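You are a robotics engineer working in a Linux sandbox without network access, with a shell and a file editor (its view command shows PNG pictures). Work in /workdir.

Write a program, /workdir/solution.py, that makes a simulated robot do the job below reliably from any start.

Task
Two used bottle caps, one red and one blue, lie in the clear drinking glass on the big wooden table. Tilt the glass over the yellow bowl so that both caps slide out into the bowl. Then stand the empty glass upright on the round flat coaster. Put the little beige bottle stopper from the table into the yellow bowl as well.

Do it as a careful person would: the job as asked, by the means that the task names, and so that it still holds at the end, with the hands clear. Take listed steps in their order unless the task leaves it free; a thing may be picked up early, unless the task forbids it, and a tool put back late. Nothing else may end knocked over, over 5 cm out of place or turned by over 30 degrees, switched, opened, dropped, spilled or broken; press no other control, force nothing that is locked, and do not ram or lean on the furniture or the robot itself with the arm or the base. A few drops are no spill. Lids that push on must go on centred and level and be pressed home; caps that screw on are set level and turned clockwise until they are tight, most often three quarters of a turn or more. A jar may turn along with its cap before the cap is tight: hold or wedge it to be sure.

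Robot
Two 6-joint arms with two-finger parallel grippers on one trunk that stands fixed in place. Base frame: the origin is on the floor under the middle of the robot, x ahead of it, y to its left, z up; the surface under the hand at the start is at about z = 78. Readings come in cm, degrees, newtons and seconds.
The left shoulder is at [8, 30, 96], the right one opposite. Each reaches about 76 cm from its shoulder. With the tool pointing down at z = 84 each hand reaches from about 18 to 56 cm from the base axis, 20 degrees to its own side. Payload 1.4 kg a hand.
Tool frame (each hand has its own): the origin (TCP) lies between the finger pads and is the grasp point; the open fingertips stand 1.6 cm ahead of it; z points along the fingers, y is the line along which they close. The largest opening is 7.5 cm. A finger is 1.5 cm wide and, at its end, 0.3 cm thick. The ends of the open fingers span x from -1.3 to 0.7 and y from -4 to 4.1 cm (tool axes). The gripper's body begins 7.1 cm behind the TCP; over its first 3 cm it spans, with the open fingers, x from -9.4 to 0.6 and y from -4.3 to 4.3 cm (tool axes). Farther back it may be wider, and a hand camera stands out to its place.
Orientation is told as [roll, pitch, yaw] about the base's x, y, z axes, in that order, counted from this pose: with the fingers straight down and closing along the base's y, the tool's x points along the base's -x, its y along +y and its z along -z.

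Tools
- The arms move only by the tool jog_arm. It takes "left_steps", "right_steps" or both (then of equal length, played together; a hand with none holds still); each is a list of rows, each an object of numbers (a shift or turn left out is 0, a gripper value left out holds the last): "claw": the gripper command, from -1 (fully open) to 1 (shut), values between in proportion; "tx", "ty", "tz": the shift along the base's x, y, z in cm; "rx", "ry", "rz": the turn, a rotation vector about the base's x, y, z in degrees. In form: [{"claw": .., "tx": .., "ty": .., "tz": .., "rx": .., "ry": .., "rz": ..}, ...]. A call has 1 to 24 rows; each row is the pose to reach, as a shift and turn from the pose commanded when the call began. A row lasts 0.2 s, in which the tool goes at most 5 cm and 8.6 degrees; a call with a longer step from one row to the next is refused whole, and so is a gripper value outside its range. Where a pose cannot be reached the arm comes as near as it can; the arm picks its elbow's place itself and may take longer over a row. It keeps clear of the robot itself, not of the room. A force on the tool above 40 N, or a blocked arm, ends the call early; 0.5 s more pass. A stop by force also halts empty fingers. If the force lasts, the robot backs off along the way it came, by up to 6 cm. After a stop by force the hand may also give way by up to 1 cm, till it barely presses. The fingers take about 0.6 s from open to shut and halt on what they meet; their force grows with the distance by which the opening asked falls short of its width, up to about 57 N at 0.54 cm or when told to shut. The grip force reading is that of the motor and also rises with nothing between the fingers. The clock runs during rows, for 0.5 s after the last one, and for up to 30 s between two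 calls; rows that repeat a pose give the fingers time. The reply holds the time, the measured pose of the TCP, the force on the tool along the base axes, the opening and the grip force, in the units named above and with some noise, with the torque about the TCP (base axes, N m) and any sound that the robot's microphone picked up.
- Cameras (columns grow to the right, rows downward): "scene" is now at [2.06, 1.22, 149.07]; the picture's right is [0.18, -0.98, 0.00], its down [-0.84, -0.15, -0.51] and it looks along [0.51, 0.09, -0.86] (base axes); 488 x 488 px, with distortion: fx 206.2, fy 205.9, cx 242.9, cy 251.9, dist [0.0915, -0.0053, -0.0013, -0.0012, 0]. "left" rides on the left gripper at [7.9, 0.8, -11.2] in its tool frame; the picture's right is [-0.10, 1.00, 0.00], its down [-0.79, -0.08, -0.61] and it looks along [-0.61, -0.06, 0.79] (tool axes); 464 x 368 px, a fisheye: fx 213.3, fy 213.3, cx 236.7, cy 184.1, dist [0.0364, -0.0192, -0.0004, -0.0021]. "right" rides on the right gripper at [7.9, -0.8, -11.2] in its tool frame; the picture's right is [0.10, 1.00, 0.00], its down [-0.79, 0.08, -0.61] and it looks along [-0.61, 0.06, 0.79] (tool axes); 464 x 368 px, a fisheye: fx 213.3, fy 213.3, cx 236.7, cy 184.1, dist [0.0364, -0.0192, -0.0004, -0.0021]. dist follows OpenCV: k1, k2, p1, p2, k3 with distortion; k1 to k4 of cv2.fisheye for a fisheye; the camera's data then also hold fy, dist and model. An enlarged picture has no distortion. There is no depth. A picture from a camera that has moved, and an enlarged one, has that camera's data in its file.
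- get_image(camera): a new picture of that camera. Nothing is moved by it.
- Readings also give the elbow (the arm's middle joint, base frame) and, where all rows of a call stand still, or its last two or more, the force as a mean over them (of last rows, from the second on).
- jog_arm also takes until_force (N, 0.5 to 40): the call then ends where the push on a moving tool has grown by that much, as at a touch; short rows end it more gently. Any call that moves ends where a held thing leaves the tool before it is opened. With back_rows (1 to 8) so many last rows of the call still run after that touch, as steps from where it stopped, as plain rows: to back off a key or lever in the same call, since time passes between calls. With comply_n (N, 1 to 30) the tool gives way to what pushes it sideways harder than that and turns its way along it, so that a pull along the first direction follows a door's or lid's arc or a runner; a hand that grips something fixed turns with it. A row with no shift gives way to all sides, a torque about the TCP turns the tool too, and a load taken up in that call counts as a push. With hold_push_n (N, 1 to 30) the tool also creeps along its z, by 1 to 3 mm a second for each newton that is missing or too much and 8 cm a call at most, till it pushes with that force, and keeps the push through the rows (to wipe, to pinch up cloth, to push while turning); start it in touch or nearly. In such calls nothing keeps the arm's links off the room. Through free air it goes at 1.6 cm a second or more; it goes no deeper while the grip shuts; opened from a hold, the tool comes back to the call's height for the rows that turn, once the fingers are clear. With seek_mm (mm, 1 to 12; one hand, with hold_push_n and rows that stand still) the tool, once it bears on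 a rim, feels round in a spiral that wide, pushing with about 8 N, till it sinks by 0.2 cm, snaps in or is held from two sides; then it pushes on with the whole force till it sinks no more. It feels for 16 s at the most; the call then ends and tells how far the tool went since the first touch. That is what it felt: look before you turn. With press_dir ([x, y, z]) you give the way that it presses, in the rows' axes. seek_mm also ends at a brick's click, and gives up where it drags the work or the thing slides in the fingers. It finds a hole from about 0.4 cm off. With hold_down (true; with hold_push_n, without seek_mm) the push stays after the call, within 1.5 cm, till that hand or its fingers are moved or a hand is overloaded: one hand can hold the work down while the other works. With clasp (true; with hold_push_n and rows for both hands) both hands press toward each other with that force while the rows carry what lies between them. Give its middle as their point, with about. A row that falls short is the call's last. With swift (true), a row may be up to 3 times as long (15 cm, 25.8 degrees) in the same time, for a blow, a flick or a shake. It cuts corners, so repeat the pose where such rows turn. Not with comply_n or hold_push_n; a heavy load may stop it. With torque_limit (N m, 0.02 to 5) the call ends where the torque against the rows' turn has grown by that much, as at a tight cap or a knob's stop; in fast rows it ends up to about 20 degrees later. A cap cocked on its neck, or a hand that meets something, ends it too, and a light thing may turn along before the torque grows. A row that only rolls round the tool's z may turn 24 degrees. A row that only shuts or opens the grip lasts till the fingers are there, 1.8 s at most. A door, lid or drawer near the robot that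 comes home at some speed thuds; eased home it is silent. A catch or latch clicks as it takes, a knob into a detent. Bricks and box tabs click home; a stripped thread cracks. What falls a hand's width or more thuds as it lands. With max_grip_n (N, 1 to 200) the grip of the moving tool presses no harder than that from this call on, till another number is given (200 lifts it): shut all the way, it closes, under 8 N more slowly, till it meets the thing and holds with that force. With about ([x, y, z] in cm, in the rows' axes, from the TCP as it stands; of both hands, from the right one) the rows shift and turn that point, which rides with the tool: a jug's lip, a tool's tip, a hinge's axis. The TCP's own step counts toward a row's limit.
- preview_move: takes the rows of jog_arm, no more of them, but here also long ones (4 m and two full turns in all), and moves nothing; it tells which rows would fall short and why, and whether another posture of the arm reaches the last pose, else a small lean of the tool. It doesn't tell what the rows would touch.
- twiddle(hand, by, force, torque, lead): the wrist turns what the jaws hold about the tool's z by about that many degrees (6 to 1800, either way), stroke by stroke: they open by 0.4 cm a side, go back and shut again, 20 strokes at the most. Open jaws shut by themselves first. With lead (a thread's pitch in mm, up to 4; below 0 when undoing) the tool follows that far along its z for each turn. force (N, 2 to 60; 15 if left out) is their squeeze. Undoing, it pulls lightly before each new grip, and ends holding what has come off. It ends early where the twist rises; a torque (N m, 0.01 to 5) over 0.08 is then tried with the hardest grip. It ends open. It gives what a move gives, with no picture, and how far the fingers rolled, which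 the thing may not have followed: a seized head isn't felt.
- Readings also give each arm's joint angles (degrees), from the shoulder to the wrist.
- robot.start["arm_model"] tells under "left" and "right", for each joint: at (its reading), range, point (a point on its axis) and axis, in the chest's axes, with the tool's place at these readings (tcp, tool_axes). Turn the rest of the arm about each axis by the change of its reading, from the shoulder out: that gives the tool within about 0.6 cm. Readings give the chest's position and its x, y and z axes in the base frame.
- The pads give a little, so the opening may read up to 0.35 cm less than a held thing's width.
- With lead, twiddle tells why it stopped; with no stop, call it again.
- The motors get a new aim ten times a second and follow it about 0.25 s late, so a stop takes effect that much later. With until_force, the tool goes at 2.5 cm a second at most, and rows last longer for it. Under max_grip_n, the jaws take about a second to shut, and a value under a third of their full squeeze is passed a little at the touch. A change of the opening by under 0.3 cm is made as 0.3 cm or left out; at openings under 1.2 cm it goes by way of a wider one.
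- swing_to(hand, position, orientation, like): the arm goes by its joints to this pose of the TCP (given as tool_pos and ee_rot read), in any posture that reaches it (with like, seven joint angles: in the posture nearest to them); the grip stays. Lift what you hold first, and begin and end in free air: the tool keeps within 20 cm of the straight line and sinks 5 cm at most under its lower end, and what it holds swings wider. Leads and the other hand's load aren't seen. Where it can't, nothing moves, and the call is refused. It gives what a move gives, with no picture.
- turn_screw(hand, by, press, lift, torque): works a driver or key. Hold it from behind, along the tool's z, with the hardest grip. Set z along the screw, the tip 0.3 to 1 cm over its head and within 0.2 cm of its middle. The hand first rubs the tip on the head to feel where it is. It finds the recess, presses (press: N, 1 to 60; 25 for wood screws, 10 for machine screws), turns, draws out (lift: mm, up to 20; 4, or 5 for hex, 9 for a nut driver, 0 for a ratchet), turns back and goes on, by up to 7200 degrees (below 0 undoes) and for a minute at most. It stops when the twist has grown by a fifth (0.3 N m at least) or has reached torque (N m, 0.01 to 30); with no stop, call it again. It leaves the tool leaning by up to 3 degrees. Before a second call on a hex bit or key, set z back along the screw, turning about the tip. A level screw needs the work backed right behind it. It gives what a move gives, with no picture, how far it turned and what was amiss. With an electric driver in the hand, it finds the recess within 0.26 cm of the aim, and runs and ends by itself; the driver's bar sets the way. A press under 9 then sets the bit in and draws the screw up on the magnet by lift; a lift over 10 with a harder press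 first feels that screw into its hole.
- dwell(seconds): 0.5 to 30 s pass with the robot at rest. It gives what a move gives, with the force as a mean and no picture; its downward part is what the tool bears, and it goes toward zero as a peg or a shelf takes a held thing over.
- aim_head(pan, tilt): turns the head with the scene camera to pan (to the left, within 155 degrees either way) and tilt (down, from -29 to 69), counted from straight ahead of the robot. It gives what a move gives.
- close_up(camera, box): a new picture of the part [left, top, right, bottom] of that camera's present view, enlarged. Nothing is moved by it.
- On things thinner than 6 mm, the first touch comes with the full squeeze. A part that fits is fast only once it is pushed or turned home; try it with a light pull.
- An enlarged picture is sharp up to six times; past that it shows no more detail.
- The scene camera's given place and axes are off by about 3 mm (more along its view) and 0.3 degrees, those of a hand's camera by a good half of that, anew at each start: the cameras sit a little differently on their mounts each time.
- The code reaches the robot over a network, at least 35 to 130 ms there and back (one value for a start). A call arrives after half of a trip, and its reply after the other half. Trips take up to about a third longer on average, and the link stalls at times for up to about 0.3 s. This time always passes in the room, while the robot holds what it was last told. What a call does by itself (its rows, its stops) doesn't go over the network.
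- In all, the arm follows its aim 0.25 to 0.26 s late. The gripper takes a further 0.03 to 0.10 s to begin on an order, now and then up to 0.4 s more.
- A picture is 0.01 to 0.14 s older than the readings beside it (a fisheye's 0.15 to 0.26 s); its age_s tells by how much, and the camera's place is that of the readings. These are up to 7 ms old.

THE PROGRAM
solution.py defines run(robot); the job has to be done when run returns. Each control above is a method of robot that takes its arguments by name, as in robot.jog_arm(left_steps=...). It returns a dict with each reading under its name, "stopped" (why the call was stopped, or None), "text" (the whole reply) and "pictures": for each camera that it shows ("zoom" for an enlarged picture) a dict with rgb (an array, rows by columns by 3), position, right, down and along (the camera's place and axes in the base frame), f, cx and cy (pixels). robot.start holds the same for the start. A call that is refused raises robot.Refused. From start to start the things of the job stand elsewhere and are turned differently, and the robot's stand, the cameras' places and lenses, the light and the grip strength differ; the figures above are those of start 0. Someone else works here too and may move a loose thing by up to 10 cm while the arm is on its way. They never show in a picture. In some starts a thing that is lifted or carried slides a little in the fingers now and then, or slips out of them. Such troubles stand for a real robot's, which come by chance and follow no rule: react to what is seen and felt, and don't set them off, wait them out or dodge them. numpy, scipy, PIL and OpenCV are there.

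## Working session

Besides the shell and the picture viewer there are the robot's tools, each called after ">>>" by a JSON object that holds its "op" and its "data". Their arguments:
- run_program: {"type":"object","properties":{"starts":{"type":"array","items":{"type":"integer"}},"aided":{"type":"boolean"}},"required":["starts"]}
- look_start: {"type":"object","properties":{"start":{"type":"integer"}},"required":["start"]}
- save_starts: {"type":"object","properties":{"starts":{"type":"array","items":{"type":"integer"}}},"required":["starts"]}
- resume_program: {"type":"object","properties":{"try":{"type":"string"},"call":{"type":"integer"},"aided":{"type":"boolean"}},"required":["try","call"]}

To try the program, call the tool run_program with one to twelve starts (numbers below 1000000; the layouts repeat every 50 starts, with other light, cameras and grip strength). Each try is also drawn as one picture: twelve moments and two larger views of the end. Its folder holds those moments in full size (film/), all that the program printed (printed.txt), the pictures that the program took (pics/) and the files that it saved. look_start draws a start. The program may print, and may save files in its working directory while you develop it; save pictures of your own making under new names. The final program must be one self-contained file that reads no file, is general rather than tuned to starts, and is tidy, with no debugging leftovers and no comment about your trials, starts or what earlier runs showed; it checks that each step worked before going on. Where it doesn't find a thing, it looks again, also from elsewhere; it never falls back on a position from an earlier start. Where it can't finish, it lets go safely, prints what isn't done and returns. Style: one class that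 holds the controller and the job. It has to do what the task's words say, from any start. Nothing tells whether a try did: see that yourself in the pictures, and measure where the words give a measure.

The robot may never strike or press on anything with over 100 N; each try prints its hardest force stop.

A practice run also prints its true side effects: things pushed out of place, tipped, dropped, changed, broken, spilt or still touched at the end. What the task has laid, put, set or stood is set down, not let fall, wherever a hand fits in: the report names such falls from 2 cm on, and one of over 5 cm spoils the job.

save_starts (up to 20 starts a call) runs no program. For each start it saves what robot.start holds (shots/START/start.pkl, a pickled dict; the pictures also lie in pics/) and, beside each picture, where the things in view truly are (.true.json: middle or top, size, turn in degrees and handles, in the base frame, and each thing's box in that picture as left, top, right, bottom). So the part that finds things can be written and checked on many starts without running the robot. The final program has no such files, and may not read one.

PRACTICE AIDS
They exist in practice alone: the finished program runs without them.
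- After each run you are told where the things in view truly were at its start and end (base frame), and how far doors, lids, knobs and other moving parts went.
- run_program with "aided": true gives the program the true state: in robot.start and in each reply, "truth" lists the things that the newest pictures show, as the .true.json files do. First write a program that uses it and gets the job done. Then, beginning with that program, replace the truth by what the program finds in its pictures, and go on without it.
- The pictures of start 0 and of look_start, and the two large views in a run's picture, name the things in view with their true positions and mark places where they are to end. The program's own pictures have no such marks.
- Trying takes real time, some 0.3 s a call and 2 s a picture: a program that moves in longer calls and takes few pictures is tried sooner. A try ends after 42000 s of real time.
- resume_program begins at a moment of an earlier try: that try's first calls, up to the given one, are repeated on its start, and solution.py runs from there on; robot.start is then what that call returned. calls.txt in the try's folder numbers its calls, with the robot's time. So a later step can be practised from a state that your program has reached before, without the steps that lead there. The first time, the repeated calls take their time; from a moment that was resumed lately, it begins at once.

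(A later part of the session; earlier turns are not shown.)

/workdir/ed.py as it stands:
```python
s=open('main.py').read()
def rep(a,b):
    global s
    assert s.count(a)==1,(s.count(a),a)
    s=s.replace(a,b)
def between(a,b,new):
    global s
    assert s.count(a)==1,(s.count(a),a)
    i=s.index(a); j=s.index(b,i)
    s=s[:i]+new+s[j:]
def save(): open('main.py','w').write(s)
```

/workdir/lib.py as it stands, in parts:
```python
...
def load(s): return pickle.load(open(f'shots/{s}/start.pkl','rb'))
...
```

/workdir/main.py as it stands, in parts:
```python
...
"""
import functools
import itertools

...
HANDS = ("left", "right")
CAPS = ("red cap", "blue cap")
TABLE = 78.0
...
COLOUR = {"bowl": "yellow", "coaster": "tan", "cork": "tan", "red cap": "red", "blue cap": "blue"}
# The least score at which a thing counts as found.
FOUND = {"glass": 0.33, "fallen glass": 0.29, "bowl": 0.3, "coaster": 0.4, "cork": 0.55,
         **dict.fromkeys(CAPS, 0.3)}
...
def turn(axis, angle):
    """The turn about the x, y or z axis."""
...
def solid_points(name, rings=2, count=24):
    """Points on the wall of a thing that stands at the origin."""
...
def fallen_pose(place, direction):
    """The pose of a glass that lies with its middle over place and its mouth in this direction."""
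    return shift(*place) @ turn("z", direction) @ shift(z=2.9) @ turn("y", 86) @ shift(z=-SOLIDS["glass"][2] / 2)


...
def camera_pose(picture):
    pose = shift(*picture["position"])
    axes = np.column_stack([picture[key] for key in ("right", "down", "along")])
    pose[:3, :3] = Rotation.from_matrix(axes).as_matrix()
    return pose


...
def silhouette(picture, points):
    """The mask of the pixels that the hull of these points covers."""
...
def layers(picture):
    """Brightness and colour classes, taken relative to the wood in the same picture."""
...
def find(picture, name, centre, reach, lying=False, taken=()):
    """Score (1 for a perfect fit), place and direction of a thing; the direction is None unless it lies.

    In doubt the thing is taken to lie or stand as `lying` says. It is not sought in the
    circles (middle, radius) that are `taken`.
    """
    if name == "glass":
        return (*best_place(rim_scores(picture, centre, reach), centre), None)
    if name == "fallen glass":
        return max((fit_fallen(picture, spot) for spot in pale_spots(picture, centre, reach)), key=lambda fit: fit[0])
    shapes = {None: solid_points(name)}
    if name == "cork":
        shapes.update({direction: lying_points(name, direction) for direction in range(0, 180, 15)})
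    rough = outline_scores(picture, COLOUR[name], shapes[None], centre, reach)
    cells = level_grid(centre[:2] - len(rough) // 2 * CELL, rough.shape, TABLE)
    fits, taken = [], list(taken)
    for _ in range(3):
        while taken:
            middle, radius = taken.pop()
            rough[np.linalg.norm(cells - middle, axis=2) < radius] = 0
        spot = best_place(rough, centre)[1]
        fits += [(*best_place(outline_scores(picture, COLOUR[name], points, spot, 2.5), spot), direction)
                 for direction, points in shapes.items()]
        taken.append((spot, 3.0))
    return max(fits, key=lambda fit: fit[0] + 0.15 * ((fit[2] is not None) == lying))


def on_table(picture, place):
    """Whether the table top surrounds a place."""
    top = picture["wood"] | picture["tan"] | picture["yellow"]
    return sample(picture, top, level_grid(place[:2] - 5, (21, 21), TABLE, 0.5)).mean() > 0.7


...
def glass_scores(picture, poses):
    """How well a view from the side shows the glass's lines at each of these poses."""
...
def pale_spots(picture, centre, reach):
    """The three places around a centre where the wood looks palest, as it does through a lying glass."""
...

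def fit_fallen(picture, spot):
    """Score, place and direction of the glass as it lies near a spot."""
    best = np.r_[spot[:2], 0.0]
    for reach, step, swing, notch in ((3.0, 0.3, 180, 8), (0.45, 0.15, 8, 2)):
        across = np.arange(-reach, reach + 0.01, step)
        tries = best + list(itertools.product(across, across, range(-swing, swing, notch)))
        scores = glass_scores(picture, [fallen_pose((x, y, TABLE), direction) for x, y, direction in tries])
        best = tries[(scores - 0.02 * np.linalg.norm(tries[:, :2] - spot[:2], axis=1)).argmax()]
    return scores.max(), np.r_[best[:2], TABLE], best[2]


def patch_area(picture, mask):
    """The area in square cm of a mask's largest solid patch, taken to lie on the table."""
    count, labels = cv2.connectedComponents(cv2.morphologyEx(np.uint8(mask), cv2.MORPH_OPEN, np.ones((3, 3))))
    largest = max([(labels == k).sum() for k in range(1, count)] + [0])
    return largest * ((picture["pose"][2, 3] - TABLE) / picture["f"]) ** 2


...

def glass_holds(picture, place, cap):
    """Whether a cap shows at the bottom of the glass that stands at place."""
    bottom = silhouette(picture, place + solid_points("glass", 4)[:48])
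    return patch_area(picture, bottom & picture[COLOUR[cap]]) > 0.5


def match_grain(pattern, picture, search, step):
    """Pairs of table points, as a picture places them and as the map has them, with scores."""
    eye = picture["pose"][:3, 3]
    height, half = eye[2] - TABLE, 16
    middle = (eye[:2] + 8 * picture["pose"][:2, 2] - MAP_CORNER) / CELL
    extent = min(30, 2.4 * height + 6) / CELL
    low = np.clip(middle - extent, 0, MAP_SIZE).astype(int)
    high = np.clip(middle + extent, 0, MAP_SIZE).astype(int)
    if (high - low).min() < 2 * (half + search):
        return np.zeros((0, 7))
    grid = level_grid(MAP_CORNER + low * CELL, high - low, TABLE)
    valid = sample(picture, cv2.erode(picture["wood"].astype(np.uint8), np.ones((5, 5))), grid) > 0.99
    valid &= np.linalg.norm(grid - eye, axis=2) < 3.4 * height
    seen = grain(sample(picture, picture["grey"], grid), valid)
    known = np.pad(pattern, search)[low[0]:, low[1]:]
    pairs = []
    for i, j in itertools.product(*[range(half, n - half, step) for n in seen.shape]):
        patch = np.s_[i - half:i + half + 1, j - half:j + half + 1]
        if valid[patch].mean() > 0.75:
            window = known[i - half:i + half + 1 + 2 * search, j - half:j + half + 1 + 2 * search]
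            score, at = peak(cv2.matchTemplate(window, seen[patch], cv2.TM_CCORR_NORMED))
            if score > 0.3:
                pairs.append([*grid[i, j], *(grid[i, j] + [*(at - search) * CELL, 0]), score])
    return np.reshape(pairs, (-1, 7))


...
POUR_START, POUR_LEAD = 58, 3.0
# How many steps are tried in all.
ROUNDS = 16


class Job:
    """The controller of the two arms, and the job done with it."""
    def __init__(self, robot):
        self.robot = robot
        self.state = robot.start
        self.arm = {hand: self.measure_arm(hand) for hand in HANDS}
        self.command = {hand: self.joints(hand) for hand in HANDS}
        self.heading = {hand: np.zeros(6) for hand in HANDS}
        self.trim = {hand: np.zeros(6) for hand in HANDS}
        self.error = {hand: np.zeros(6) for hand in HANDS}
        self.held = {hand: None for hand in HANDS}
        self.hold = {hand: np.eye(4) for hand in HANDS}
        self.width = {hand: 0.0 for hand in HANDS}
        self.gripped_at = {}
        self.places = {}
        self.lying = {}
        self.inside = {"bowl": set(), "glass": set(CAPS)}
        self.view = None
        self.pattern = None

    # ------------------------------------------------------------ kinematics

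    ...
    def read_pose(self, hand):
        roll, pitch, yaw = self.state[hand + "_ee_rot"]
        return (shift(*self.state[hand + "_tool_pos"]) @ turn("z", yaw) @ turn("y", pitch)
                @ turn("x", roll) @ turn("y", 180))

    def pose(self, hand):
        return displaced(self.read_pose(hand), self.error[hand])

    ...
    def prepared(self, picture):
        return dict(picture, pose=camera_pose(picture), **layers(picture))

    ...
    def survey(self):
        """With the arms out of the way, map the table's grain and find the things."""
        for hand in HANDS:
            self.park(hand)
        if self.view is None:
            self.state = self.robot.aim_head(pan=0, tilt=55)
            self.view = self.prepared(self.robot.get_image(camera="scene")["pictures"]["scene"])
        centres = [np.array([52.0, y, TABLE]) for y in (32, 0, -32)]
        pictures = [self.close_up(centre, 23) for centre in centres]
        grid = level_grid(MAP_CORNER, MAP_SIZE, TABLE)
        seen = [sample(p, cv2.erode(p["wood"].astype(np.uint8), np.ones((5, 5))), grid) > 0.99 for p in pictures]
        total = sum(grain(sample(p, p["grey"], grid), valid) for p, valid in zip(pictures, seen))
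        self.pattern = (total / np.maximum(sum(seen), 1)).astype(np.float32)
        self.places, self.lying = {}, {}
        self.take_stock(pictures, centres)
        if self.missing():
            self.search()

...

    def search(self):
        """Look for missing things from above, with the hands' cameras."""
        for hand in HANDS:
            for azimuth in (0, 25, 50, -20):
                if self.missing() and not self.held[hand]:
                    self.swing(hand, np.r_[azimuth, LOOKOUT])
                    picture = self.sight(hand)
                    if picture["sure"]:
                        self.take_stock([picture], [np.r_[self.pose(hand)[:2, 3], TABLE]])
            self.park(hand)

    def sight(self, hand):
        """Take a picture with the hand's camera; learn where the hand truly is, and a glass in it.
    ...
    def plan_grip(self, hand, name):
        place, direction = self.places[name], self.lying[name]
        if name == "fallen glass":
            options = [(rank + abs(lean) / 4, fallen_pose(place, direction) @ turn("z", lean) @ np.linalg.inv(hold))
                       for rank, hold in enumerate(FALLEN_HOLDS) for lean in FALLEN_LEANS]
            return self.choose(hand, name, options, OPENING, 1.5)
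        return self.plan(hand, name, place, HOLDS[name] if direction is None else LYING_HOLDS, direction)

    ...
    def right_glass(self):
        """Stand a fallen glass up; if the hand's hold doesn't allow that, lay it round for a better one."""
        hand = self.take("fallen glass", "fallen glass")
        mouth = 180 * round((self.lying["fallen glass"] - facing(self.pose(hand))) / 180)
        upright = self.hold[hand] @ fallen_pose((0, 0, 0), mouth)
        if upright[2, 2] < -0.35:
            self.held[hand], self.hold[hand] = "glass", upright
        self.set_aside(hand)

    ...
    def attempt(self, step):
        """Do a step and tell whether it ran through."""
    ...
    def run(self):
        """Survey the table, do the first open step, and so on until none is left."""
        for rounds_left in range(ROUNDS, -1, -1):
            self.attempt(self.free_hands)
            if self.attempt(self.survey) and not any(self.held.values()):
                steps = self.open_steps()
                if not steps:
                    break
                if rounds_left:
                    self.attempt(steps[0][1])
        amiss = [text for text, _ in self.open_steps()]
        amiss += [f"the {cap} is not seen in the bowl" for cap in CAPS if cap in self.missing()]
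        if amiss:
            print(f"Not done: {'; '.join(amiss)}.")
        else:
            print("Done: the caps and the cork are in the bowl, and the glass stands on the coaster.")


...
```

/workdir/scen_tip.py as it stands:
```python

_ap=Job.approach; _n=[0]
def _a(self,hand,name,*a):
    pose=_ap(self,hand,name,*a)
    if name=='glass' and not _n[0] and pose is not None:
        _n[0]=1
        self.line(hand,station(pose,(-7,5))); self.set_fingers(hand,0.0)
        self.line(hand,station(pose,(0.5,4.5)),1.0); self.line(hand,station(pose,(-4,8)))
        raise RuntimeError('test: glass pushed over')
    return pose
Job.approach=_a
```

```bash
cd /workdir; cat > e2.py <<'E'
exec(open('ed.py').read())
rep('import functools\n','import collections\nimport functools\n')
rep('"fallen glass": 0.29,','"fallen glass": 0.2,')
rep('''    if name == "fallen glass":
        return max((fit_fallen(picture, spot) for spot in pale_spots(picture, centre, reach)), key=lambda fit: fit[0])
''','')
between('def fit_fallen(','def patch_area','''def fit_fallen(picture, spot, direction=None):
    """Score, place and direction of the glass as it lies near a spot; very near, if its direction is given."""
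    best = np.r_[spot[:2], direction or 0.0]
    rough = (3.0, 0.3, 180, 8) if direction is None else (0.9, 0.3, 8, 4)
    for reach, step, swing, notch in (rough, (0.45, 0.15, 8, 2)):
        across = np.arange(-reach, reach + 0.01, step)
        tries = best + list(itertools.product(across, across, range(-swing, swing + 1, notch)))
        scores = glass_scores(picture, [fallen_pose((x, y, TABLE), angle) for x, y, angle in tries])
        best = tries[(scores - 0.02 * np.linalg.norm(tries[:, :2] - spot[:2], axis=1)).argmax()]
    return scores.max(), np.r_[best[:2], TABLE], best[2]


def find_fallen(picture, earlier, centre, reach):
    """Score, place and direction of a lying glass; lines that the same view had earlier count for less."""
    fits = [fit_fallen(picture, spot) for spot in pale_spots(picture, centre, reach)]
    old = glass_scores(earlier, [fallen_pose(place, direction) for _, place, direction in fits])
    return max([(score - 0.6 * max(share, 0), place, direction) for (score, place, direction), share in zip(fits, old)],
               key=lambda fit: fit[0])


''')
between('def glass_holds(','def match_grain','''def glass_holds(picture, place, cap):
    """Whether a cap shows in the glass that stands at place."""
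    return patch_area(picture, silhouette(picture, place + solid_points("glass")) & picture[COLOUR[cap]]) > 0.5


''')
rep('''        self.view = None
        self.pattern = None
''','''        self.view = None
        self.first_pictures = None
        self.pattern = None
''')
between('''        self.places, self.lying = {}, {}
''','''    def search(self):''','''        self.first_pictures = self.first_pictures or pictures
        self.places, self.lying = {}, {}
        self.take_stock(pictures, centres)
        if self.missing():
            self.search()
        if "glass" in self.missing():
            fits = [find_fallen(*view, 32) for view in zip(pictures, self.first_pictures, centres)]
            score, place, direction = max(fits, key=lambda fit: fit[0])
            if score > FOUND["fallen glass"]:
                self.places["fallen glass"], self.lying["fallen glass"] = place, direction
                self.inside["glass"].clear()
                self.take_stock(pictures, centres)

    def missing(self):
        """The things that are neither seen, nor held, nor known to be in the bowl or the glass."""
        known = {*self.places, *self.held.values(), *self.inside["bowl"], *self.inside["glass"]}
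        if "fallen glass" in known:
            known.add("glass")
        return [name for name in ("glass", *COLOUR) if name not in known]

    def take_stock(self, pictures, centres):
        """Note where these pictures show the missing things: in the bowl, in the glass or on the table."""
        def within(vessel, holds, name):
            seen = vessel in self.places and any(holds(p, self.places[vessel], name) for p in pictures)
            if seen:
                self.inside[vessel].add(name)
            return seen

        for name in self.missing():
            if name in CAPS and (within("bowl", bowl_holds, name) or within("glass", glass_holds, name)):
                continue
            loose = name in ("cork", *CAPS)
            taken = [(self.places[vessel], radius) for vessel, radius in (("bowl", 6.5), ("glass", 3.3))
                     if loose and vessel in self.places]
            fits = [(*find(p, name, c, 32, taken=taken), p) for p, c in zip(pictures, centres)]
            fits = [(score, place, direction) for score, place, direction, picture in fits
                    if score > FOUND[name] and (not loose or on_table(picture, place))
                    and all(np.linalg.norm(place - middle) > radius for middle, radius in taken)]
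            if fits:
                _, self.places[name], self.lying[name] = max(fits, key=lambda fit: fit[0])
            elif name == "cork":
                within("bowl", bowl_holds, name)

''')
rep('''        picture = self.sight(hand)
        if picture["sure"] and name != "glass":
''','''        picture = self.sight(hand)
        if name == "fallen glass":
            score, place, direction = fit_fallen(picture, last, lay)
            return (place, direction) if picture["sure"] and score > 0.25 else None
        if picture["sure"] and name != "glass":
''')
rep('(rank + abs(lean) / 4, fallen_pose','(rank + abs(lean), fallen_pose')
rep('''        upright = self.hold[hand] @ fallen_pose((0, 0, 0), mouth)
        if upright[2, 2] < -0.35:
            self.held[hand], self.hold[hand] = "glass", upright
''','''        lying = fallen_pose((0, 0, 0), mouth)
        leaning = self.hold[hand] @ lying
        upright = leaning @ turn("z", -np.degrees(np.arctan(leaning[1, 0] / leaning[1, 1])))
        if upright[2, 2] < -0.35:
            self.held[hand], self.hold[hand] = "glass", upright
        else:
            self.hold[hand] = upright @ np.linalg.inv(lying)
''')
rep('''        """Survey the table, do the first open step, and so on until none is left."""
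''','''        """Survey the table, do the first open step, and so on; a step that keeps failing is put off."""
        failures = collections.Counter()
''')
rep('''                    self.attempt(steps[0][1])
''','''                    text, step = min(steps, key=lambda entry: failures[entry[0]] // PATIENCE)
                    failures[text] += not self.attempt(step)
''')
rep('''# How many steps are tried in all.
ROUNDS = 16
''','''# How many steps are tried in all, and how often one may fail before it is put off.
ROUNDS, PATIENCE = 16, 4
''')
save()
E
python e2.py; cat > t59.py <<'E'
import sys,pickle,types,glob
import cv2; cv2.setNumThreads(1)
from main import *
np.set_printoptions(linewidth=200,suppress=True,precision=2)
if sys.argv[1]=='head':
    for e in pickle.load(open('fallen.pkl','rb')):
        if e['n']!='close_up': continue
        log=pickle.load(open('runs/'+e['run']+'/log.pkl','rb')); box=log[e['k']][1]['args']['box']
        f=[r for n,r,st in log if n=='close_up'][:3]; f=[r for r in f if r['args']['box']==box]
        if not f: continue
        q=f[0]['pictures']['zoom']; q=dict(q,pose=camera_pose(q),**layers(q)); p=dict(e['pic'],**layers(e['pic'])); c=np.r_[e['c'][:2],78]
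        o=[]
        for spot in pale_spots(p,e['centre'],32):
            s,pl,d=fit_fallen(p,spot); o.append((round(float(s-0.6*max(0,glass_scores(q,[fallen_pose(pl,d)])[0])),2),round(float(np.linalg.norm(pl-c)),1)))
        print(e['run'][9:],*o,end=' ; ',flush=True)
else:
    rng=np.random.default_rng(0); A=[];B=[]
    for d in sorted(glob.glob('runs/01[6-9]_*')+glob.glob('runs/02*')):
        try: log=pickle.load(open(d+'/log.pkl','rb'))
        except Exception: continue
        J=Job(types.SimpleNamespace(start=log[0][1])); good=None; cnt=0
        for k,(n,r,st) in enumerate(log[:-1]):
            j=r.get('job')
            if not j or 'fallen glass' not in j['places'] or n not in HANDS or any(j['held'].values()): continue
            T=[t for t in r.get('truth',[]) if 'glass' in t['name']]
            J.state=st; J.error=log[k+1][1]['job']['error']
            if not T or not 84<J.pose(n)[2,3]<95 or cnt>8: continue
            if good is None:
                g0=[t for t in log[0][1]['truth'] if 'glass' in t['name']][0]; good=[l[1]['job']['places']['glass'] for l in log if 'glass' in l[1].get('job',{}).get('places',{})][0][:2]-g0['centre'][:2]
            c=np.r_[T[0]['centre'][:2]+good,78]
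            if np.linalg.norm(j['places']['fallen glass']-c)>1.2: continue
            p=J.prepared(r['pictures'][n]); p['pose']=J.pose(n)@np.linalg.inv(J.read_pose(n))@p['pose']; cnt+=1
            ang=np.arange(-180,180,3.); hz=[l for l in log[:k] if l[0]=='close_up'][-3:]
            best=max(((glass_scores(dict(z,pose=camera_pose(z),**layers(z)),[fallen_pose(j['places']['fallen glass'],a) for a in ang])) for z in [l[1]['pictures']['zoom'] for l in hz]),key=lambda s:s.max())
            lay=ang[best.argmax()]
            s,pl,dd=fit_fallen(p,j['places']['fallen glass'],lay); A.append((round(float(s),2),round(float(np.linalg.norm(pl-c)),1),round(float(dd-lay))))
            for _ in range(2):
                a=rng.uniform(0,6.28); B.append(round(float(fit_fallen(p,c+rng.uniform(3,8)*np.array([np.cos(a),np.sin(a),0]),lay+rng.uniform(-30,30))[0]),2))
    print('true',sorted(A)); print('false',sorted(B)[::-1][:25],len(B))
E
export OMP_NUM_THREADS=1 OPENBLAS_NUM_THREADS=1; (python t59.py head > o1.txt & python t59.py hand > o2.txt; wait); cat o1.txt; echo; cat o2.txt; cat runs/020_start224/printed.txt
```

```text
162 (0.33, 0.1) (0.07, 29.5) (0.16, 3.2) ; 163 (0.47, 0.1) (0.47, 0.1) (0.19, 7.9) ; 164 (0.39, 0.2) (0.05, 17.1) (0.11, 25.9) ; 165 (0.34, 0.2) (0.08, 17.0) (0.09, 30.7) ; 165 (0.39, 0.1) (0.12, 20.1) (0.21, 3.2) ; 166 (0.38, 0.1) (0.24, 5.9) (0.11, 28.5) ; 167 (0.39, 0.4) (0.07, 17.5) (0.07, 29.0) ; 168 (0.41, 0.1) (0.06, 16.1) (0.08, 17.5) ; 169 (0.38, 0.1) (0.1, 19.1) (0.09, 18.1) ; 170 (0.31, 0.2) (0.13, 5.4) (0.08, 30.6) ; 172 (0.27, 0.1) (0.06, 16.4) (0.07, 21.7) ; 172 (0.2, 3.0) (0.05, 15.6) (0.07, 22.4) ; 172 (0.41, 0.2) (0.43, 0.1) (0.1, 28.0) ; 176 (0.34, 0.1) (0.16, 16.5) (0.04, 47.5) ; 177 (0.35, 0.2) (0.35, 0.2) (0.07, 24.5) ; 203 (0.37, 0.2) (0.08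, 32.8) (0.19, 6.2) ; 205 (0.26, 2.2) (0.16, 3.2) (0.1, 28.2) ; 205 (0.31, 0.1) (0.06, 22.5) (0.14, 4.4) ; 206 (0.29, 0.2) (0.04, 28.1) (0.18, 3.5) ; 206 (0.34, 0.1) (0.29, 2.2) (0.07, 24.5) ; 211 (0.38, 0.1) (0.05, 30.7) (0.04, 48.1) ; 211 (0.4, 0.0) (0.07, 16.1) (0.03, 41.1) ; 211 (0.42, 0.0) (0.23, 1.8) (0.08, 22.2) ; 216 (0.34, 0.2) (0.07, 30.6) (0.09, 23.3) ; 224 (0.39, 0.1) (0.17, 5.0) (0.1, 16.7) ; 224 (0.32, 0.0) (0.18, 3.7) (0.14, 13.3) ; 224 (0.43, 0.1) (0.14, 20.1) (0.14, 17.0) ; 210 (0.29, 0.3) (0.06, 25.1) (0.04, 44.3) ; 205 (0.32, 0.3) (0.12, 8.8) (0.1, 28.0) ; 205 (0.35, 0.1) (0.1, 5.5) (0.08, 29.6) ; 205 (0.3, 0.1) (0.19, 4.2) (0.08, 30.3) ; 205 (0.27, 0.2) (0.09, 32.6) (0.11, 6.2) ; 206 (0.27, 0.8) (0.07, 28.0) (0.18, 3.8) ; 206 (0.34, 0.1) (0.07, 26.2) (0.25, 1.7) ; 211 (0.26, 0.3) (0.07, 30.1) (0.03, 46.3) ; 216 (0.37, 0.1) (0.1, 4.5) (0.06, 29.0) ; 224 (0.38, 0.1) (0.2, 6.3) (0.1, 16.7) ; 224 (0.34, 0.1) (0.15, 5.8) (0.13, 14.9) ; 224 (0.35, 0.3) (0.16, 4.5) (0.07, 26.3) ; 224 (0.34, 0.1) (0.14, 7.9) (0.36, 0.2) ; 224 (0.26, 0.3) (0.22, 4.5) (0.11, 32.0) ; 224 (0.41, 0.2) (0.12, 6.5) (0.33, 2.4) ; 224 (0.28, 0.3) (0.27, 3.3) (0.13, 5.6) ; 224 (0.23, 0.7) (0.1, 5.7) (0.07, 14.8) ; 
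true [(0.13, 0.4, 2), (0.15, 0.6, 4), (0.21, 0.6, 2), (0.22, 0.5, -6), (0.23, 0.2, 2), (0.23, 0.3, -6), (0.23, 0.5, -8), (0.23, 0.9, 0), (0.24, 0.4, 0), (0.24, 0.5, 4), (0.25, 0.5, -2), (0.27, 0.0, -2), (0.27, 0.2, -6), (0.27, 0.2, -2), (0.27, 0.2, 0), (0.27, 0.2, 2), (0.27, 0.4, -2), (0.27, 0.4, 2), (0.28, 0.1, 0), (0.28, 0.2, 2), (0.28, 0.3, 0), (0.28, 0.3, 2), (0.28, 0.4, -4), (0.28, 0.4, -4), (0.28, 0.4, -2), (0.28, 0.4, -2), (0.28, 0.4, 0), (0.28, 0.5, -2), (0.29, 0.0, -2), (0.29, 0.1, -4), (0.29, 0.1, 4), (0.29, 0.2, -2), (0.29, 0.2, -2), (0.29, 0.2, 0), (0.29, 0.2, 0), (0.29, 0.2, 2), (0.29, 0.2, 4), (0.29, 0.2, 4), (0.29, 0.2, 6), (0.29, 0.4, -4), (0.3, 0.2, 2), (0.3, 0.3, 0), (0.3, 0.3, 4), (0.3, 0.5, 0), (0.3, 0.7, -2), (0.31, 0.2, 0), (0.31, 0.2, 2), (0.31, 0.3, -2), (0.31, 0.3, -2), (0.31, 0.3, 0), (0.31, 0.3, 4), (0.32, 0.1, 2), (0.32, 0.2, -2), (0.32, 0.2, 0), (0.32, 0.2, 0), (0.32, 0.3, -4), (0.32, 0.3, 2), (0.32, 0.4, 0), (0.33, 0.2, 0), (0.33, 0.3, 0), (0.33, 0.3, 2), (0.33, 0.4, -2), (0.33, 0.4, 0), (0.33, 0.4, 0), (0.33, 0.7, 0), (0.34, 0.0, 6), (0.34, 0.2, -2), (0.34, 0.2, 0), (0.34, 0.3, -2), (0.34, 0.3, -2), (0.34, 0.4, -2), (0.35, 0.1, 0), (0.35, 0.2, -2), (0.36, 0.1, 0), (0.36, 0.2, 2), (0.36, 0.3, -2), (0.36, 0.4, 0), (0.37, 0.1, 2), (0.37, 0.7, 0), (0.38, 0.8, 0), (0.38, 0.8, 2), (0.38, 0.9, 0), (0.39, 0.1, -2), (0.39, 0.7, 0), (0.39, 0.8, 2), (0.39, 0.9, 0), (0.4, 0.1, -2), (0.41, 0.1, 0), (0.41, 0.1, 0), (0.41, 0.7, 0), (0.41, 0.7, 0), (0.41, 0.9, 0), (0.42, 0.1, 0), (0.42, 0.8, 2), (0.42, 0.9, 0), (0.43, 0.0, 0), (0.43, 0.0, 0), (0.43, 0.1, 8), (0.44, 0.0, 2), (0.44, 0.0, 4), (0.44, 0.1, -2), (0.44, 0.1, 0), (0.44, 0.1, 0), (0.44, 0.1, 2), (0.44, 0.1, 2), (0.44, 0.2, -2), (0.44, 0.8, 0), (0.45, 0.1, -2), (0.45, 0.1, -2), (0.45, 0.1, 0), (0.45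, 0.1, 6), (0.45, 0.2, -2), (0.45, 0.8, -4), (0.45, 0.8, -2), (0.45, 0.8, 0), (0.46, 0.1, 0), (0.46, 0.1, 0), (0.46, 0.1, 0), (0.46, 0.8, 0)]
false [0.29, 0.27, 0.23, 0.2, 0.2, 0.19, 0.19, 0.19, 0.19, 0.18, 0.18, 0.18, 0.18, 0.18, 0.18, 0.18, 0.17, 0.17, 0.17, 0.17, 0.17, 0.17, 0.17, 0.17, 0.17] 238
Mishap: test: glass pushed over
Mishap: the fallen glass slipped out of the right hand
Done: the caps and the cork are in the bowl, and the glass stands on the coaster.
```

```bash
cd /workdir; sed -i 's/if picture\["sure"\] and score > 0.25 else None/if picture["sure"] and score > 0.22 else None/' main.py; cp main.py main_v7.py; cat main.py scen_tip.py devwrap.py > solution.py; python -c "import solution"; python -m pyflakes main.py 2>&1 | head
```

```text
python3.13: No module named pyflakes
```

>>> {"op": "run_program", "data": {"starts": [205,206,211,216,224,217,221,228], "aided": true}}

```text
start 205: the program ran to its end; ended at 436 s after 253 calls; force stops 0; side effects: none; picture: runs/023_start205/film.png
truly, at the start (base frame, cm): ribbed glass middle [51.0, 0.0, 82.7], turned 90.0 degrees; enamel bowl middle [66.5, 22.0, 81.1], turned -76.0 degrees; cork coaster middle [43.5, -31.2, 78.3], turned 115.0 degrees; cork middle [40.6, 16.1, 79.9], turned 83.0 degrees
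truly, at the end (base frame, cm): ribbed glass middle [44.2, -31.2, 83.3], turned 75.0 degrees; enamel bowl middle [66.5, 22.0, 81.1], turned -76.0 degrees; used crown cap middle [68.9, 21.0, 78.7], turned -15.0 degrees; used crown cap middle [66.5, 22.8, 78.7], turned -158.0 degrees; cork coaster middle [43.5, -31.2, 78.3], turned 115.0 degrees; cork middle [66.8, 22.2, 80.9], turned 97.0 degrees
Mishap: test: glass pushed over
Done: the caps and the cork are in the bowl, and the glass stands on the coaster.

start 206: the program ran to its end; ended at 854 s after 429 calls; force stops 0; side effects: cork on the floor; picture: runs/023_start206/film.png
truly, at the start (base frame, cm): ribbed glass middle [51.0, 5.0, 82.7], turned 90.0 degrees; enamel bowl middle [59.1, 19.5, 81.1], turned -110.0 degrees; cork coaster middle [50.0, -7.4, 78.3], turned 18.0 degrees; cork middle [42.4, 8.6, 79.9], turned -79.0 degrees; bread cloth middle [81.1, -46.9, 86.2], its own corners [[107.3, -56.4, 78.1], [88.9, -22.1, 78.1], [56.1, -36.7, 78.1], [73.3, -71.3, 78.1]], 56% lying open
truly, at the end (base frame, cm): ribbed glass middle [50.5, -7.9, 83.3], turned 32.0 degrees; enamel bowl middle [59.1, 19.5, 81.1], turned -110.0 degrees; used crown cap middle [59.1, 17.8, 78.7], turned -153.0 degrees; used crown cap middle [63.9, -4.6, 78.3], turned -65.0 degrees; cork coaster middle [50.0, -7.4, 78.3], turned 18.0 degrees; cork middle [20.9, 13.5, 2.1], turned -84.0 degrees
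Mishap: test: glass pushed over
Mishap: the fallen glass slipped out of the left hand
Mishap: the blue cap is out of reach
Mishap: the blue cap is out of reach
Mishap: the blue cap is out of reach
Mishap: the blue cap is out of reach
Mishap: not found: cork
Mishap: not found: cork
Mishap: not found: cork
Mishap: not found: cork
Mishap: the blue cap is out of reach
Mishap: the blue cap is out of reach
Mishap: the blue cap is out of reach
Not done: the blue cap lies on the table.

start 211: the program ran to its end; ended at 367 s after 230 calls; force stops 0; side effects: none; picture: runs/023_start211/film.png
truly, at the start (base frame, cm): ribbed glass middle [51.0, 0.0, 82.7], turned 90.0 degrees; enamel bowl middle [61.9, 33.2, 81.1], turned -6.0 degrees; cork coaster middle [43.9, -30.1, 78.3], turned 35.0 degrees; cork middle [43.8, -4.5, 79.9], turned -179.0 degrees
truly, at the end (base frame, cm): ribbed glass middle [44.7, -30.2, 83.3], turned 145.0 degrees; enamel bowl middle [61.9, 33.2, 81.1], turned -6.0 degrees; used crown cap middle [60.5, 32.5, 78.7], turned -157.0 degrees; used crown cap middle [62.8, 30.8, 78.7], turned -72.0 degrees; cork coaster middle [43.9, -30.1, 78.3], turned 35.0 degrees; cork middle [63.5, 34.2, 79.5], turned -66.0 degrees
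Mishap: test: glass pushed over
Done: the caps and the cork are in the bowl, and the glass stands on the coaster.

start 216: the program ran to its end; ended at 459 s after 276 calls; force stops 0; side effects: none; picture: runs/023_start216/film.png
truly, at the start (base frame, cm): ribbed glass middle [46.0, -5.0, 82.7], turned 90.0 degrees; enamel bowl middle [61.1, 8.0, 81.1], turned -145.0 degrees; cork coaster middle [58.2, -19.4, 78.3], turned -158.0 degrees; cork middle [43.3, 2.0, 79.9], turned -119.0 degrees
truly, at the end (base frame, cm): ribbed glass middle [66.0, -21.9, 83.3], turned 159.0 degrees; enamel bowl middle [61.1, 8.0, 81.1], turned -145.0 degrees; used crown cap middle [61.1, 9.7, 78.7], turned -84.0 degrees; used crown cap middle [61.8, 6.4, 78.7], turned -20.0 degrees; cork coaster middle [65.3, -21.9, 78.3], turned -158.0 degrees; cork middle [61.6, 7.8, 80.9], turned -102.0 degrees
Mishap: test: glass pushed over
Done: the caps and the cork are in the bowl, and the glass stands on the coaster.

start 224: the program ran to its end; ended at 516 s after 277 calls; force stops 0; side effects: none; picture: runs/023_start224/film.png
truly, at the start (base frame, cm): ribbed glass middle [46.0, 0.0, 82.7], turned 90.0 degrees; enamel bowl middle [42.5, 24.3, 81.1], turned -101.0 degrees; cork coaster middle [37.9, -18.5, 78.3], turned 2.0 degrees; cork middle [41.5, 13.2, 79.9], turned 5.0 degrees; bread cloth middle [76.1, -51.9, 86.2], its own corners [[102.3, -61.4, 78.1], [83.9, -27.1, 78.1], [51.1, -41.7, 78.1], [68.3, -76.3, 78.1]], 56% lying open; bread basket middle [76.0, -52.0, 82.6], turned 90.0 degrees
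truly, at the end (base frame, cm): ribbed glass middle [38.1, -19.1, 83.3], turned 107.0 degrees; enamel bowl middle [42.5, 24.3, 81.1], turned -101.0 degrees; used crown cap middle [40.8, 22.2, 78.7], turned 115.0 degrees; used crown cap middle [44.5, 25.5, 78.7], turned 142.0 degrees; cork coaster middle [37.9, -18.5, 78.3], turned 2.0 degrees; cork middle [42.2, 24.3, 80.3], turned 91.0 degrees
Mishap: test: glass pushed over
Mishap: the fallen glass slipped out of the right hand
Done: the caps and the cork are in the bowl, and the glass stands on the coaster.

start 217: the program ran to its end; ended at 664 s after 364 calls; force stops 0; side effects: old crown on the floor; picture: runs/023_start217/film.png
truly, at the start (base frame, cm): ribbed glass middle [56.0, 5.0, 82.7], turned 90.0 degrees; enamel bowl middle [65.6, 35.6, 81.1], turned 106.0 degrees; cork coaster middle [67.6, -10.1, 78.3], turned 140.0 degrees; cork middle [46.3, 19.8, 79.9], turned 169.0 degrees
truly, at the end (base frame, cm): ribbed glass middle [68.2, -9.7, 83.3], turned 133.0 degrees; enamel bowl middle [65.6, 35.6, 81.1], turned 106.0 degrees; used crown cap middle [66.6, 38.2, 78.9], turned -57.0 degrees; cork coaster middle [67.6, -10.1, 78.3], turned 140.0 degrees; cork middle [65.9, 35.8, 80.3], turned -167.0 degrees
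Mishap: test: glass pushed over
Mishap: the fallen glass slipped out of the right hand
Not done: the blue cap is not seen in the bowl.

start 221: the program ran to its end; ended at 408 s after 230 calls; force stops 0; side effects: none; picture: runs/023_start221/film.png
truly, at the start (base frame, cm): ribbed glass middle [56.0, 0.0, 82.7], turned 90.0 degrees; enamel bowl middle [67.8, 24.5, 81.1], turned 10.0 degrees; cork coaster middle [55.5, -15.7, 78.3], turned 171.0 degrees; cork middle [48.6, 15.2, 79.9], turned -64.0 degrees
truly, at the end (base frame, cm): ribbed glass middle [56.4, -16.1, 83.3], turned 121.0 degrees; enamel bowl middle [67.8, 24.5, 81.1], turned 10.0 degrees; used crown cap middle [69.4, 22.5, 78.7], turned 125.0 degrees; used crown cap middle [69.6, 26.5, 78.7], turned 97.0 degrees; cork coaster middle [55.5, -15.7, 78.3], turned 171.0 degrees; cork middle [69.7, 24.4, 80.9], turned -79.0 degrees
Mishap: test: glass pushed over
Done: the caps and the cork are in the bowl, and the glass stands on the coaster.

start 228: the program ran to its end; ended at 644 s after 346 calls; force stops 0; side effects: none; picture: runs/023_start228/film.png
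truly, at the start (base frame, cm): ribbed glass middle [46.0, 5.0, 82.7], turned 90.0 degrees; enamel bowl middle [45.3, 27.8, 81.1], turned -147.0 degrees; cork coaster middle [46.6, -8.9, 78.3], turned 53.0 degrees; cork middle [36.0, 14.6, 79.9], turned -87.0 degrees; bread cloth middle [76.1, -46.9, 86.2], its own corners [[102.3, -56.4, 78.1], [83.9, -22.1, 78.1], [51.1, -36.7, 78.1], [68.3, -71.3, 78.1]], 56% lying open; bread basket middle [76.0, -47.0, 82.6], turned 90.0 degrees
truly, at the end (base frame, cm): ribbed glass middle [47.0, -9.2, 83.3], turned 63.0 degrees; enamel bowl middle [45.3, 27.8, 81.1], turned -147.0 degrees; used crown cap middle [47.8, 26.9, 79.1], turned 22.0 degrees; used crown cap middle [46.3, 29.0, 78.7], turned 171.0 degrees; cork coaster middle [46.6, -8.9, 78.3], turned 53.0 degrees; cork middle [43.9, 26.5, 79.5], turned -47.0 degrees
Mishap: test: glass pushed over
Done: the caps and the cork are in the bowl, and the glass stands on the coaster.
```

```bash
cd /workdir; for s in 206 217 224; do echo == $s; cut -c1-260 runs/023_start$s/trace.txt | grep -v "glass_slide\|sight" | grep -B12 -A6 "left the tool\|Mishap" | head -40; done; grep "survey ->" runs/023_start206/trace.txt | cut -c1-260
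```

```text
== 206
19    truth ribbed glass [57.9, 1.1, 80.9] 86
20 >> free_hands
21 >> survey
26 >> search
44    survey -> None {bowl:[59.44, 19.61, 78.0],coaster:[50.4, -7.23, 78.0],cork:[42.77, 8.8, 78.0],fallen glass:[58.1, 1.05, 78.0],blue cap:[62.26, -0.75, 78.0]}{'bowl': set(), 'glass': set()}{'fallen glass': np.float64(-34.0)}
44    glass_on_coaster -> False 
44 >> take fallen glass fallen glass
44 >> approach left fallen glass fallen glass fn (above,before,close) 7.50
47    look left fallen glass -> ([57.65, 1.65, 78.0],-32.00) 
49    look left fallen glass -> ([57.5, 1.65, 78.0],-32.00) 
51    look left fallen glass -> ([57.65, 1.65, 78.0],-32.00) 
54    align left P[57.36, 1.85, 81.3] 0.25 -> None [-0.16, -0.06, -0.08, 0.3, 0.28, -0.24]
56 !! jog_arm stopped in row 7 (left hand): the held thing left the tool; the commanded pose is now the measured one []
56    truth ribbed glass [58.8, 1.1, 80.9] 85
56 >> free_hands
57    truth ribbed glass [58.6, 0.7, 80.9] 86
57 >> survey
63 >> search
81    survey -> None {bowl:[59.46, 19.62, 78.0],coaster:[50.4, -7.23, 78.0],cork:[42.79, 8.82, 78.0],fallen glass:[58.65, 0.7, 78.0]}{'bowl': set(), 'glass': set()}{'fallen glass': np.float64(-34.0)}
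== 217
76    truth ribbed glass [49.3, -0.6, 80.9] 87
77 >> free_hands
77 >> survey
82 >> search
100    survey -> None {bowl:[66.58, 35.41, 78.0],coaster:[68.71, -10.34, 78.0],cork:[47.13, 19.67, 78.0],blue cap:[49.42, -6.39, 78.0],fallen glass:[50.15, -0.65, 78.0]}{'bowl': set(), 'glass': set()}{'fallen glass': np.float64(-100.0)}
100    glass_on_coaster -> False 
100 >> take fallen glass fallen glass
100 >> approach right fallen glass fallen glass fn (above,before,close) 7.50
103    look right fallen glass -> ([50.0, -0.35, 78.0],-98.00) 
105    look right fallen glass -> ([50.15, -0.35, 78.0],-100.00) 
107    look right fallen glass -> ([50.0, -0.65, 78.0],-98.00) 
110    align right P[49.81, -1.75, 81.38] 0.25 -> None [-0.07, 0.06, -0.09, -0.16, 0.03, 0.08]
112 !! jog_arm stopped in row 9 (right hand): the held thing left the tool; the commanded pose is now the measured one ['heard: thud']
112    truth ribbed glass [48.9, -8.0, 80.9] 86
112 >> free_hands
113 >> survey
118 >> search
136    survey -> None {bowl:[66.57, 35.41, 78.0],coaster:[68.72, -10.34, 78.0],cork:[47.15, 19.67, 78.0],fallen glass:[49.85, -8.25, 78.0]}{'bowl': set(), 'glass': set()}{'fallen glass': np.float64(-84.0)}
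136    glass_on_coaster -> False 
== 224
20    truth ribbed glass [52.9, -4.0, 80.9] 86
21 >> free_hands
22 >> survey
27 >> search
45    survey -> None {bowl:[43.01, 24.4, 78.0],coaster:[38.17, -18.64, 78.0],cork:[41.97, 13.2, 78.0],fallen glass:[53.3, -4.2, 78.0],blue cap:[55.32, -4.83, 78.0]}{'bowl': set(), 'glass': set()}{'fallen glass': np.float64(-32.0)}
45    glass_on_coaster -> False 
45 >> take fallen glass fallen glass
45 >> approach right fallen glass fallen glass fn (above,before,close) 7.50
48    look right fallen glass -> ([52.7, -3.6, 78.0],-32.00) 
50    look right fallen glass -> ([53.45, -4.2, 78.0],-32.00) 
52    look right fallen glass -> ([53.45, -4.2, 78.0],-32.00) 
55    align right P[53.15, -4.01, 81.3] 0.25 -> None [0.07, -0.2, -0.08, -0.15, 0.19, -0.05]
57 !! jog_arm stopped in row 7 (right hand): the held thing left the tool; the commanded pose is now the measured one []
57    truth ribbed glass [54.3, -5.2, 80.9] 86
57 >> free_hands
59 >> survey
64 >> search
82    survey -> None {bowl:[43.0, 24.42, 78.0],coaster:[38.17, -18.63, 78.0],cork:[41.9, 13.19, 78.0],fallen glass:[54.65, -5.3, 78.0]}{'bowl': set(), 'glass': set()}{'fallen glass': np.float64(-32.0)}
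82    glass_on_coaster -> False 
7    survey -> None {glass:[51.34, 5.13, 78.0],bowl:[59.44, 19.66, 78.0],coaster:[50.39, -7.23, 78.0],cork:[42.76, 8.8, 78.0]}{'bowl': set(), 'glass': {'blue cap', 'red cap'}}{}
44    survey -> None {bowl:[59.44, 19.61, 78.0],coaster:[50.4, -7.23, 78.0],cork:[42.77, 8.8, 78.0],fallen glass:[58.1, 1.05, 78.0],blue cap:[62.26, -0.75, 78.0]}{'bowl': set(), 'glass': set()}{'fallen glass': np.float64(-34.0)}
81    survey -> None {bowl:[59.46, 19.62, 78.0],coaster:[50.4, -7.23, 78.0],cork:[42.79, 8.82, 78.0],fallen glass:[58.65, 0.7, 78.0]}{'bowl': set(), 'glass': set()}{'fallen glass': np.float64(-34.0)}
137    survey -> None {bowl:[59.45, 19.62, 78.0],coaster:[50.4, -7.23, 78.0],blue cap:[64.43, -4.44, 78.0],red cap:[42.26, 7.29, 78.0],fallen glass:[43.15, 8.05, 78.0]}{'bowl': set(), 'glass': set()}{'fallen glass': np.float64(-118.0)}
191    survey -> None {glass:[53.67, 5.91, 78.0],bowl:[59.45, 19.61, 78.0],coaster:[50.4, -7.23, 78.0],blue cap:[64.41, -4.44, 78.0]}{'bowl': set(), 'glass': {'red cap'}}{}
212    survey -> None {glass:[53.67, 5.91, 78.0],bowl:[59.45, 19.62, 78.0],coaster:[50.4, -7.22, 78.0],blue cap:[64.44, -4.44, 78.0]}{'bowl': set(), 'glass': {'red cap'}}{}
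233    survey -> None {glass:[53.67, 5.91, 78.0],bowl:[59.46, 19.61, 78.0],coaster:[50.39, -7.22, 78.0],blue cap:[64.43, -4.44, 78.0]}{'bowl': set(), 'glass': {'red cap'}}{}
254    survey -> None {glass:[53.67, 5.91, 78.0],bowl:[59.45, 19.62, 78.0],coaster:[50.39, -7.22, 78.0],blue cap:[64.42, -4.44, 78.0]}{'bowl': set(), 'glass': {'red cap'}}{}
275    survey -> None {glass:[53.67, 5.91, 78.0],bowl:[59.46, 19.62, 78.0],coaster:[50.39, -7.22, 78.0],blue cap:[64.42, -4.43, 78.0]}{'bowl': set(), 'glass': {'red cap'}}{}
345    survey -> None {glass:[51.27, -7.85, 78.0],bowl:[59.46, 19.62, 78.0],coaster:[50.34, -7.21, 78.0],blue cap:[64.44, -4.44, 78.0]}{'bowl': {'red cap'}, 'glass': set()}{}
366    survey -> None {glass:[51.27, -7.85, 78.0],bowl:[59.45, 19.62, 78.0],coaster:[50.33, -7.2, 78.0],blue cap:[64.44, -4.43, 78.0]}{'bowl': {'red cap'}, 'glass': set()}{}
387    survey -> None {glass:[51.27, -7.85, 78.0],bowl:[59.45, 19.62, 78.0],coaster:[50.33, -7.2, 78.0],blue cap:[64.42, -4.43, 78.0]}{'bowl': {'red cap'}, 'glass': set()}{}
408    survey -> None {glass:[51.27, -7.85, 78.0],bowl:[59.43, 19.61, 78.0],coaster:[50.33, -7.2, 78.0],blue cap:[64.44, -4.44, 78.0]}{'bowl': {'red cap'}, 'glass': set()}{}
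420    survey -> None {glass:[51.27, -7.85, 78.0],bowl:[59.45, 19.61, 78.0],coaster:[50.33, -7.2, 78.0],blue cap:[64.44, -4.43, 78.0]}{'bowl': {'cork', 'red cap'}, 'glass': set()}{}
423    survey -> None {glass:[51.27, -7.85, 78.0],bowl:[59.44, 19.62, 78.0],coaster:[50.33, -7.2, 78.0],blue cap:[64.42, -4.44, 78.0]}{'bowl': {'cork', 'red cap'}, 'glass': set()}{}
426    survey -> None {glass:[51.27, -7.85, 78.0],bowl:[59.45, 19.61, 78.0],coaster:[50.33, -7.2, 78.0],blue cap:[64.43, -4.44, 78.0]}{'bowl': {'cork', 'red cap'}, 'glass': set()}{}
429    survey -> None {glass:[51.27, -7.85, 78.0],bowl:[59.45, 19.61, 78.0],coaster:[50.33, -7.2, 78.0],blue cap:[64.44, -4.44, 78.0]}{'bowl': {'cork', 'red cap'}, 'glass': set()}{}
```

```bash
cd /workdir; cut -c1-200 runs/023_start206/trace.txt | grep -v "glass_slide" | awk '$1>=81 && $1<=118' | uniq | grep -v ">> put\|>> approach" | head -50; python - <<'E'
import pickle
import numpy as np
from main import *
import types
np.set_printoptions(linewidth=200,suppress=True,precision=2)
for d,ks in (('023_start206',range(54,57)),('023_start224',range(55,58)),('023_start217',range(110,113)),('023_start205',range(53,59)),('023_start211',range(53,59))):
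    log=pickle.load(open(f'runs/{d}/log.pkl','rb'))
    for k in ks:
        n,r,st=log[k]
        h=[a[:-6] for a in r['args'] if a.endswith('_steps')]
        if not h: continue
        h=h[0]; print(d,k,h,len(r['args'][h+'_steps']),r[h+'_tool_pos'],r[h+'_ee_rot'],r[h+'_finger_gap'],r[h+'_finger_force'],r[h+'_ft_force'],[ (t['centre'],t['tilt']) for t in r.get('truth',[]) if 'glass' in t['name']])
E
```

```text
81    survey -> None {bowl:[59.46, 19.62, 78.0],coaster:[50.4, -7.23, 78.0],cork:[42.79, 8.82, 78.0],fallen glass:[58.65, 0.7, 78.0]}{'bowl': set(), 'glass': set()}{'fallen glass': np.float64(-34.0)}
81    glass_on_coaster -> False 
81 >> take fallen glass fallen glass
84    sight left -> pic True [-0.3, 0.72, 0.47, 0.07, -2.13, -0.51] gap 7.49
84    look left fallen glass -> ([58.95, 0.85, 78.0],-32.00) 
86    sight left -> pic True [-0.31, 0.71, 0.46, -0.01, -2.06, -0.59] gap 7.49
86    look left fallen glass -> ([58.95, 0.85, 78.0],-32.00) 
88    sight left -> pic True [-0.32, 0.73, 0.4, 0.02, -2.04, -0.63] gap 7.49
88    look left fallen glass -> ([58.95, 0.85, 78.0],-32.00) 
93    sight left -> pic True [-0.32, 0.67, 0.44, 0.13, -2.09, -0.79] gap 7.49
97    align left P[58.66, 1.05, 81.3] 0.25 -> None [-0.23, 0.03, -0.11, 0.31, 0.55, -0.12]
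99    truth ribbed glass [58.0, 0.7, 88.9] 88
99 >> set_aside left
100    truth ribbed glass [44.4, 11.1, 90.0] 87
101    sight left -> pic True [0.52, 0.67, 0.22, -0.39, -2.4, -0.84] gap 5.75
102    truth ribbed glass [43.7, 9.7, 84.6] 87
103    sight left -> pic True [0.65, 0.94, 0.3, -0.56, -2.36, -0.44] gap 5.75
105    truth ribbed glass [43.8, 9.3, 84.6] 87
105    truth cork [42.5, 8.1, 79.9] 2
107    truth ribbed glass [43.8, 8.9, 84.6] 87
108    truth cork [42.6, 7.7, 79.9] 2
108    align left P[44.1, 9.55, 83.66] 0.30 -> None [0.18, -0.1, 1.14, -0.57, -1.06, -0.13]
111    truth ribbed glass [43.8, 8.5, 84.6] 86
112    touch_down left P[44.09, 9.55, 81.16] 2.50 -> None [0.21, -0.37, 3.6, -0.8, -1.27, -0.35]
112 >> let_go left fallen glass 7.25
113 !! jog_arm None ['heard: thud, thud']
113    truth ribbed glass [42.7, 8.0, 80.9] 86
113    truth cork [21.0, 13.5, 2.2] 17
114 >> free_hands
114 >> survey
023_start206 55 left 3 [57.64, 1.29, 80.65] [-1.4, -35.0, -32.5] 5.62 35.1 [2.3, -1.0, 3.1] [([57.8, 0.9, 80.9], 86)]
023_start206 56 left 9 [57.47, 1.38, 87.4] [-1.5, -34.5, -32.5] 2.0 0.1 [-4.2, 3.0, -1.6] [([58.8, 1.1, 80.9], 85)]
023_start224 56 right 3 [53.09, -3.38, 81.62] [4.7, -37.0, -35.4] 5.72 36.0 [0.4, -0.4, 1.4] [([53.0, -4.0, 80.9], 87)]
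023_start224 57 right 9 [53.05, -3.46, 88.18] [4.2, -37.1, -35.0] 0.47 0.1 [-7.6, -7.4, -1.6] [([54.3, -5.2, 80.9], 86)]
023_start217 111 right 3 [48.74, -1.43, 81.32] [0.9, -30.6, 78.3] 5.7 34.0 [-1.4, -1.5, 1.8] [([49.1, -0.5, 80.9], 86)]
023_start217 112 right 9 [48.63, -1.61, 89.99] [0.6, -30.3, 78.6] 0.27 0.1 [-6.5, -2.4, -2.0] [([48.9, -8.0, 80.9], 86)]
023_start205 53 right 3 [57.32, -4.61, 85.41] [12.3, -23.4, -35.5] 7.5 0.1 [-2.2, -1.6, 0.9] [([58.0, -3.9, 80.9], 87)]
023_start205 54 right 2 [57.62, -4.46, 86.0] [13.4, -23.8, -36.0] 7.5 0.0 [0.2, -0.4, -2.5] [([58.0, -3.9, 80.9], 87)]
023_start205 55 right 8 [57.96, -3.8, 81.06] [12.9, -23.4, -35.8] 7.5 0.0 [-11.6, -7.0, -0.7] [([58.0, -3.9, 80.9], 87)]
023_start205 57 right 2 [57.71, -2.85, 81.45] [13.0, -23.6, -35.1] 7.5 0.0 [-12.3, -7.3, -0.2] [([58.0, -3.9, 80.9], 87)]
023_start205 58 right 2 [57.93, -3.17, 81.44] [13.3, -23.6, -35.6] 7.5 0.0 [11.5, 8.1, -0.7] [([58.0, -3.9, 80.9], 87)]
023_start211 54 right 3 [53.26, -7.38, 81.1] [13.5, 27.3, -64.0] 6.04 35.5 [-6.5, -0.4, 2.0] [([53.6, -8.0, 80.9], 87)]
023_start211 55 right 9 [52.96, -7.49, 88.81] [11.7, 26.9, -64.7] 6.04 35.1 [-0.9, -0.3, -3.1] [([53.3, -8.1, 88.4], 86)]
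023_start211 56 right 24 [42.99, -2.41, 92.5] [5.3, -56.0, 31.8] 5.93 33.0 [3.9, 2.6, -1.5] [([43.2, -2.2, 92.8], 6)]
023_start211 57 right 4 [42.45, -2.49, 92.5] [0.4, -56.9, 37.2] 5.93 33.0 [4.7, 0.8, -0.6] [([42.6, -2.3, 92.8], 3)]
```

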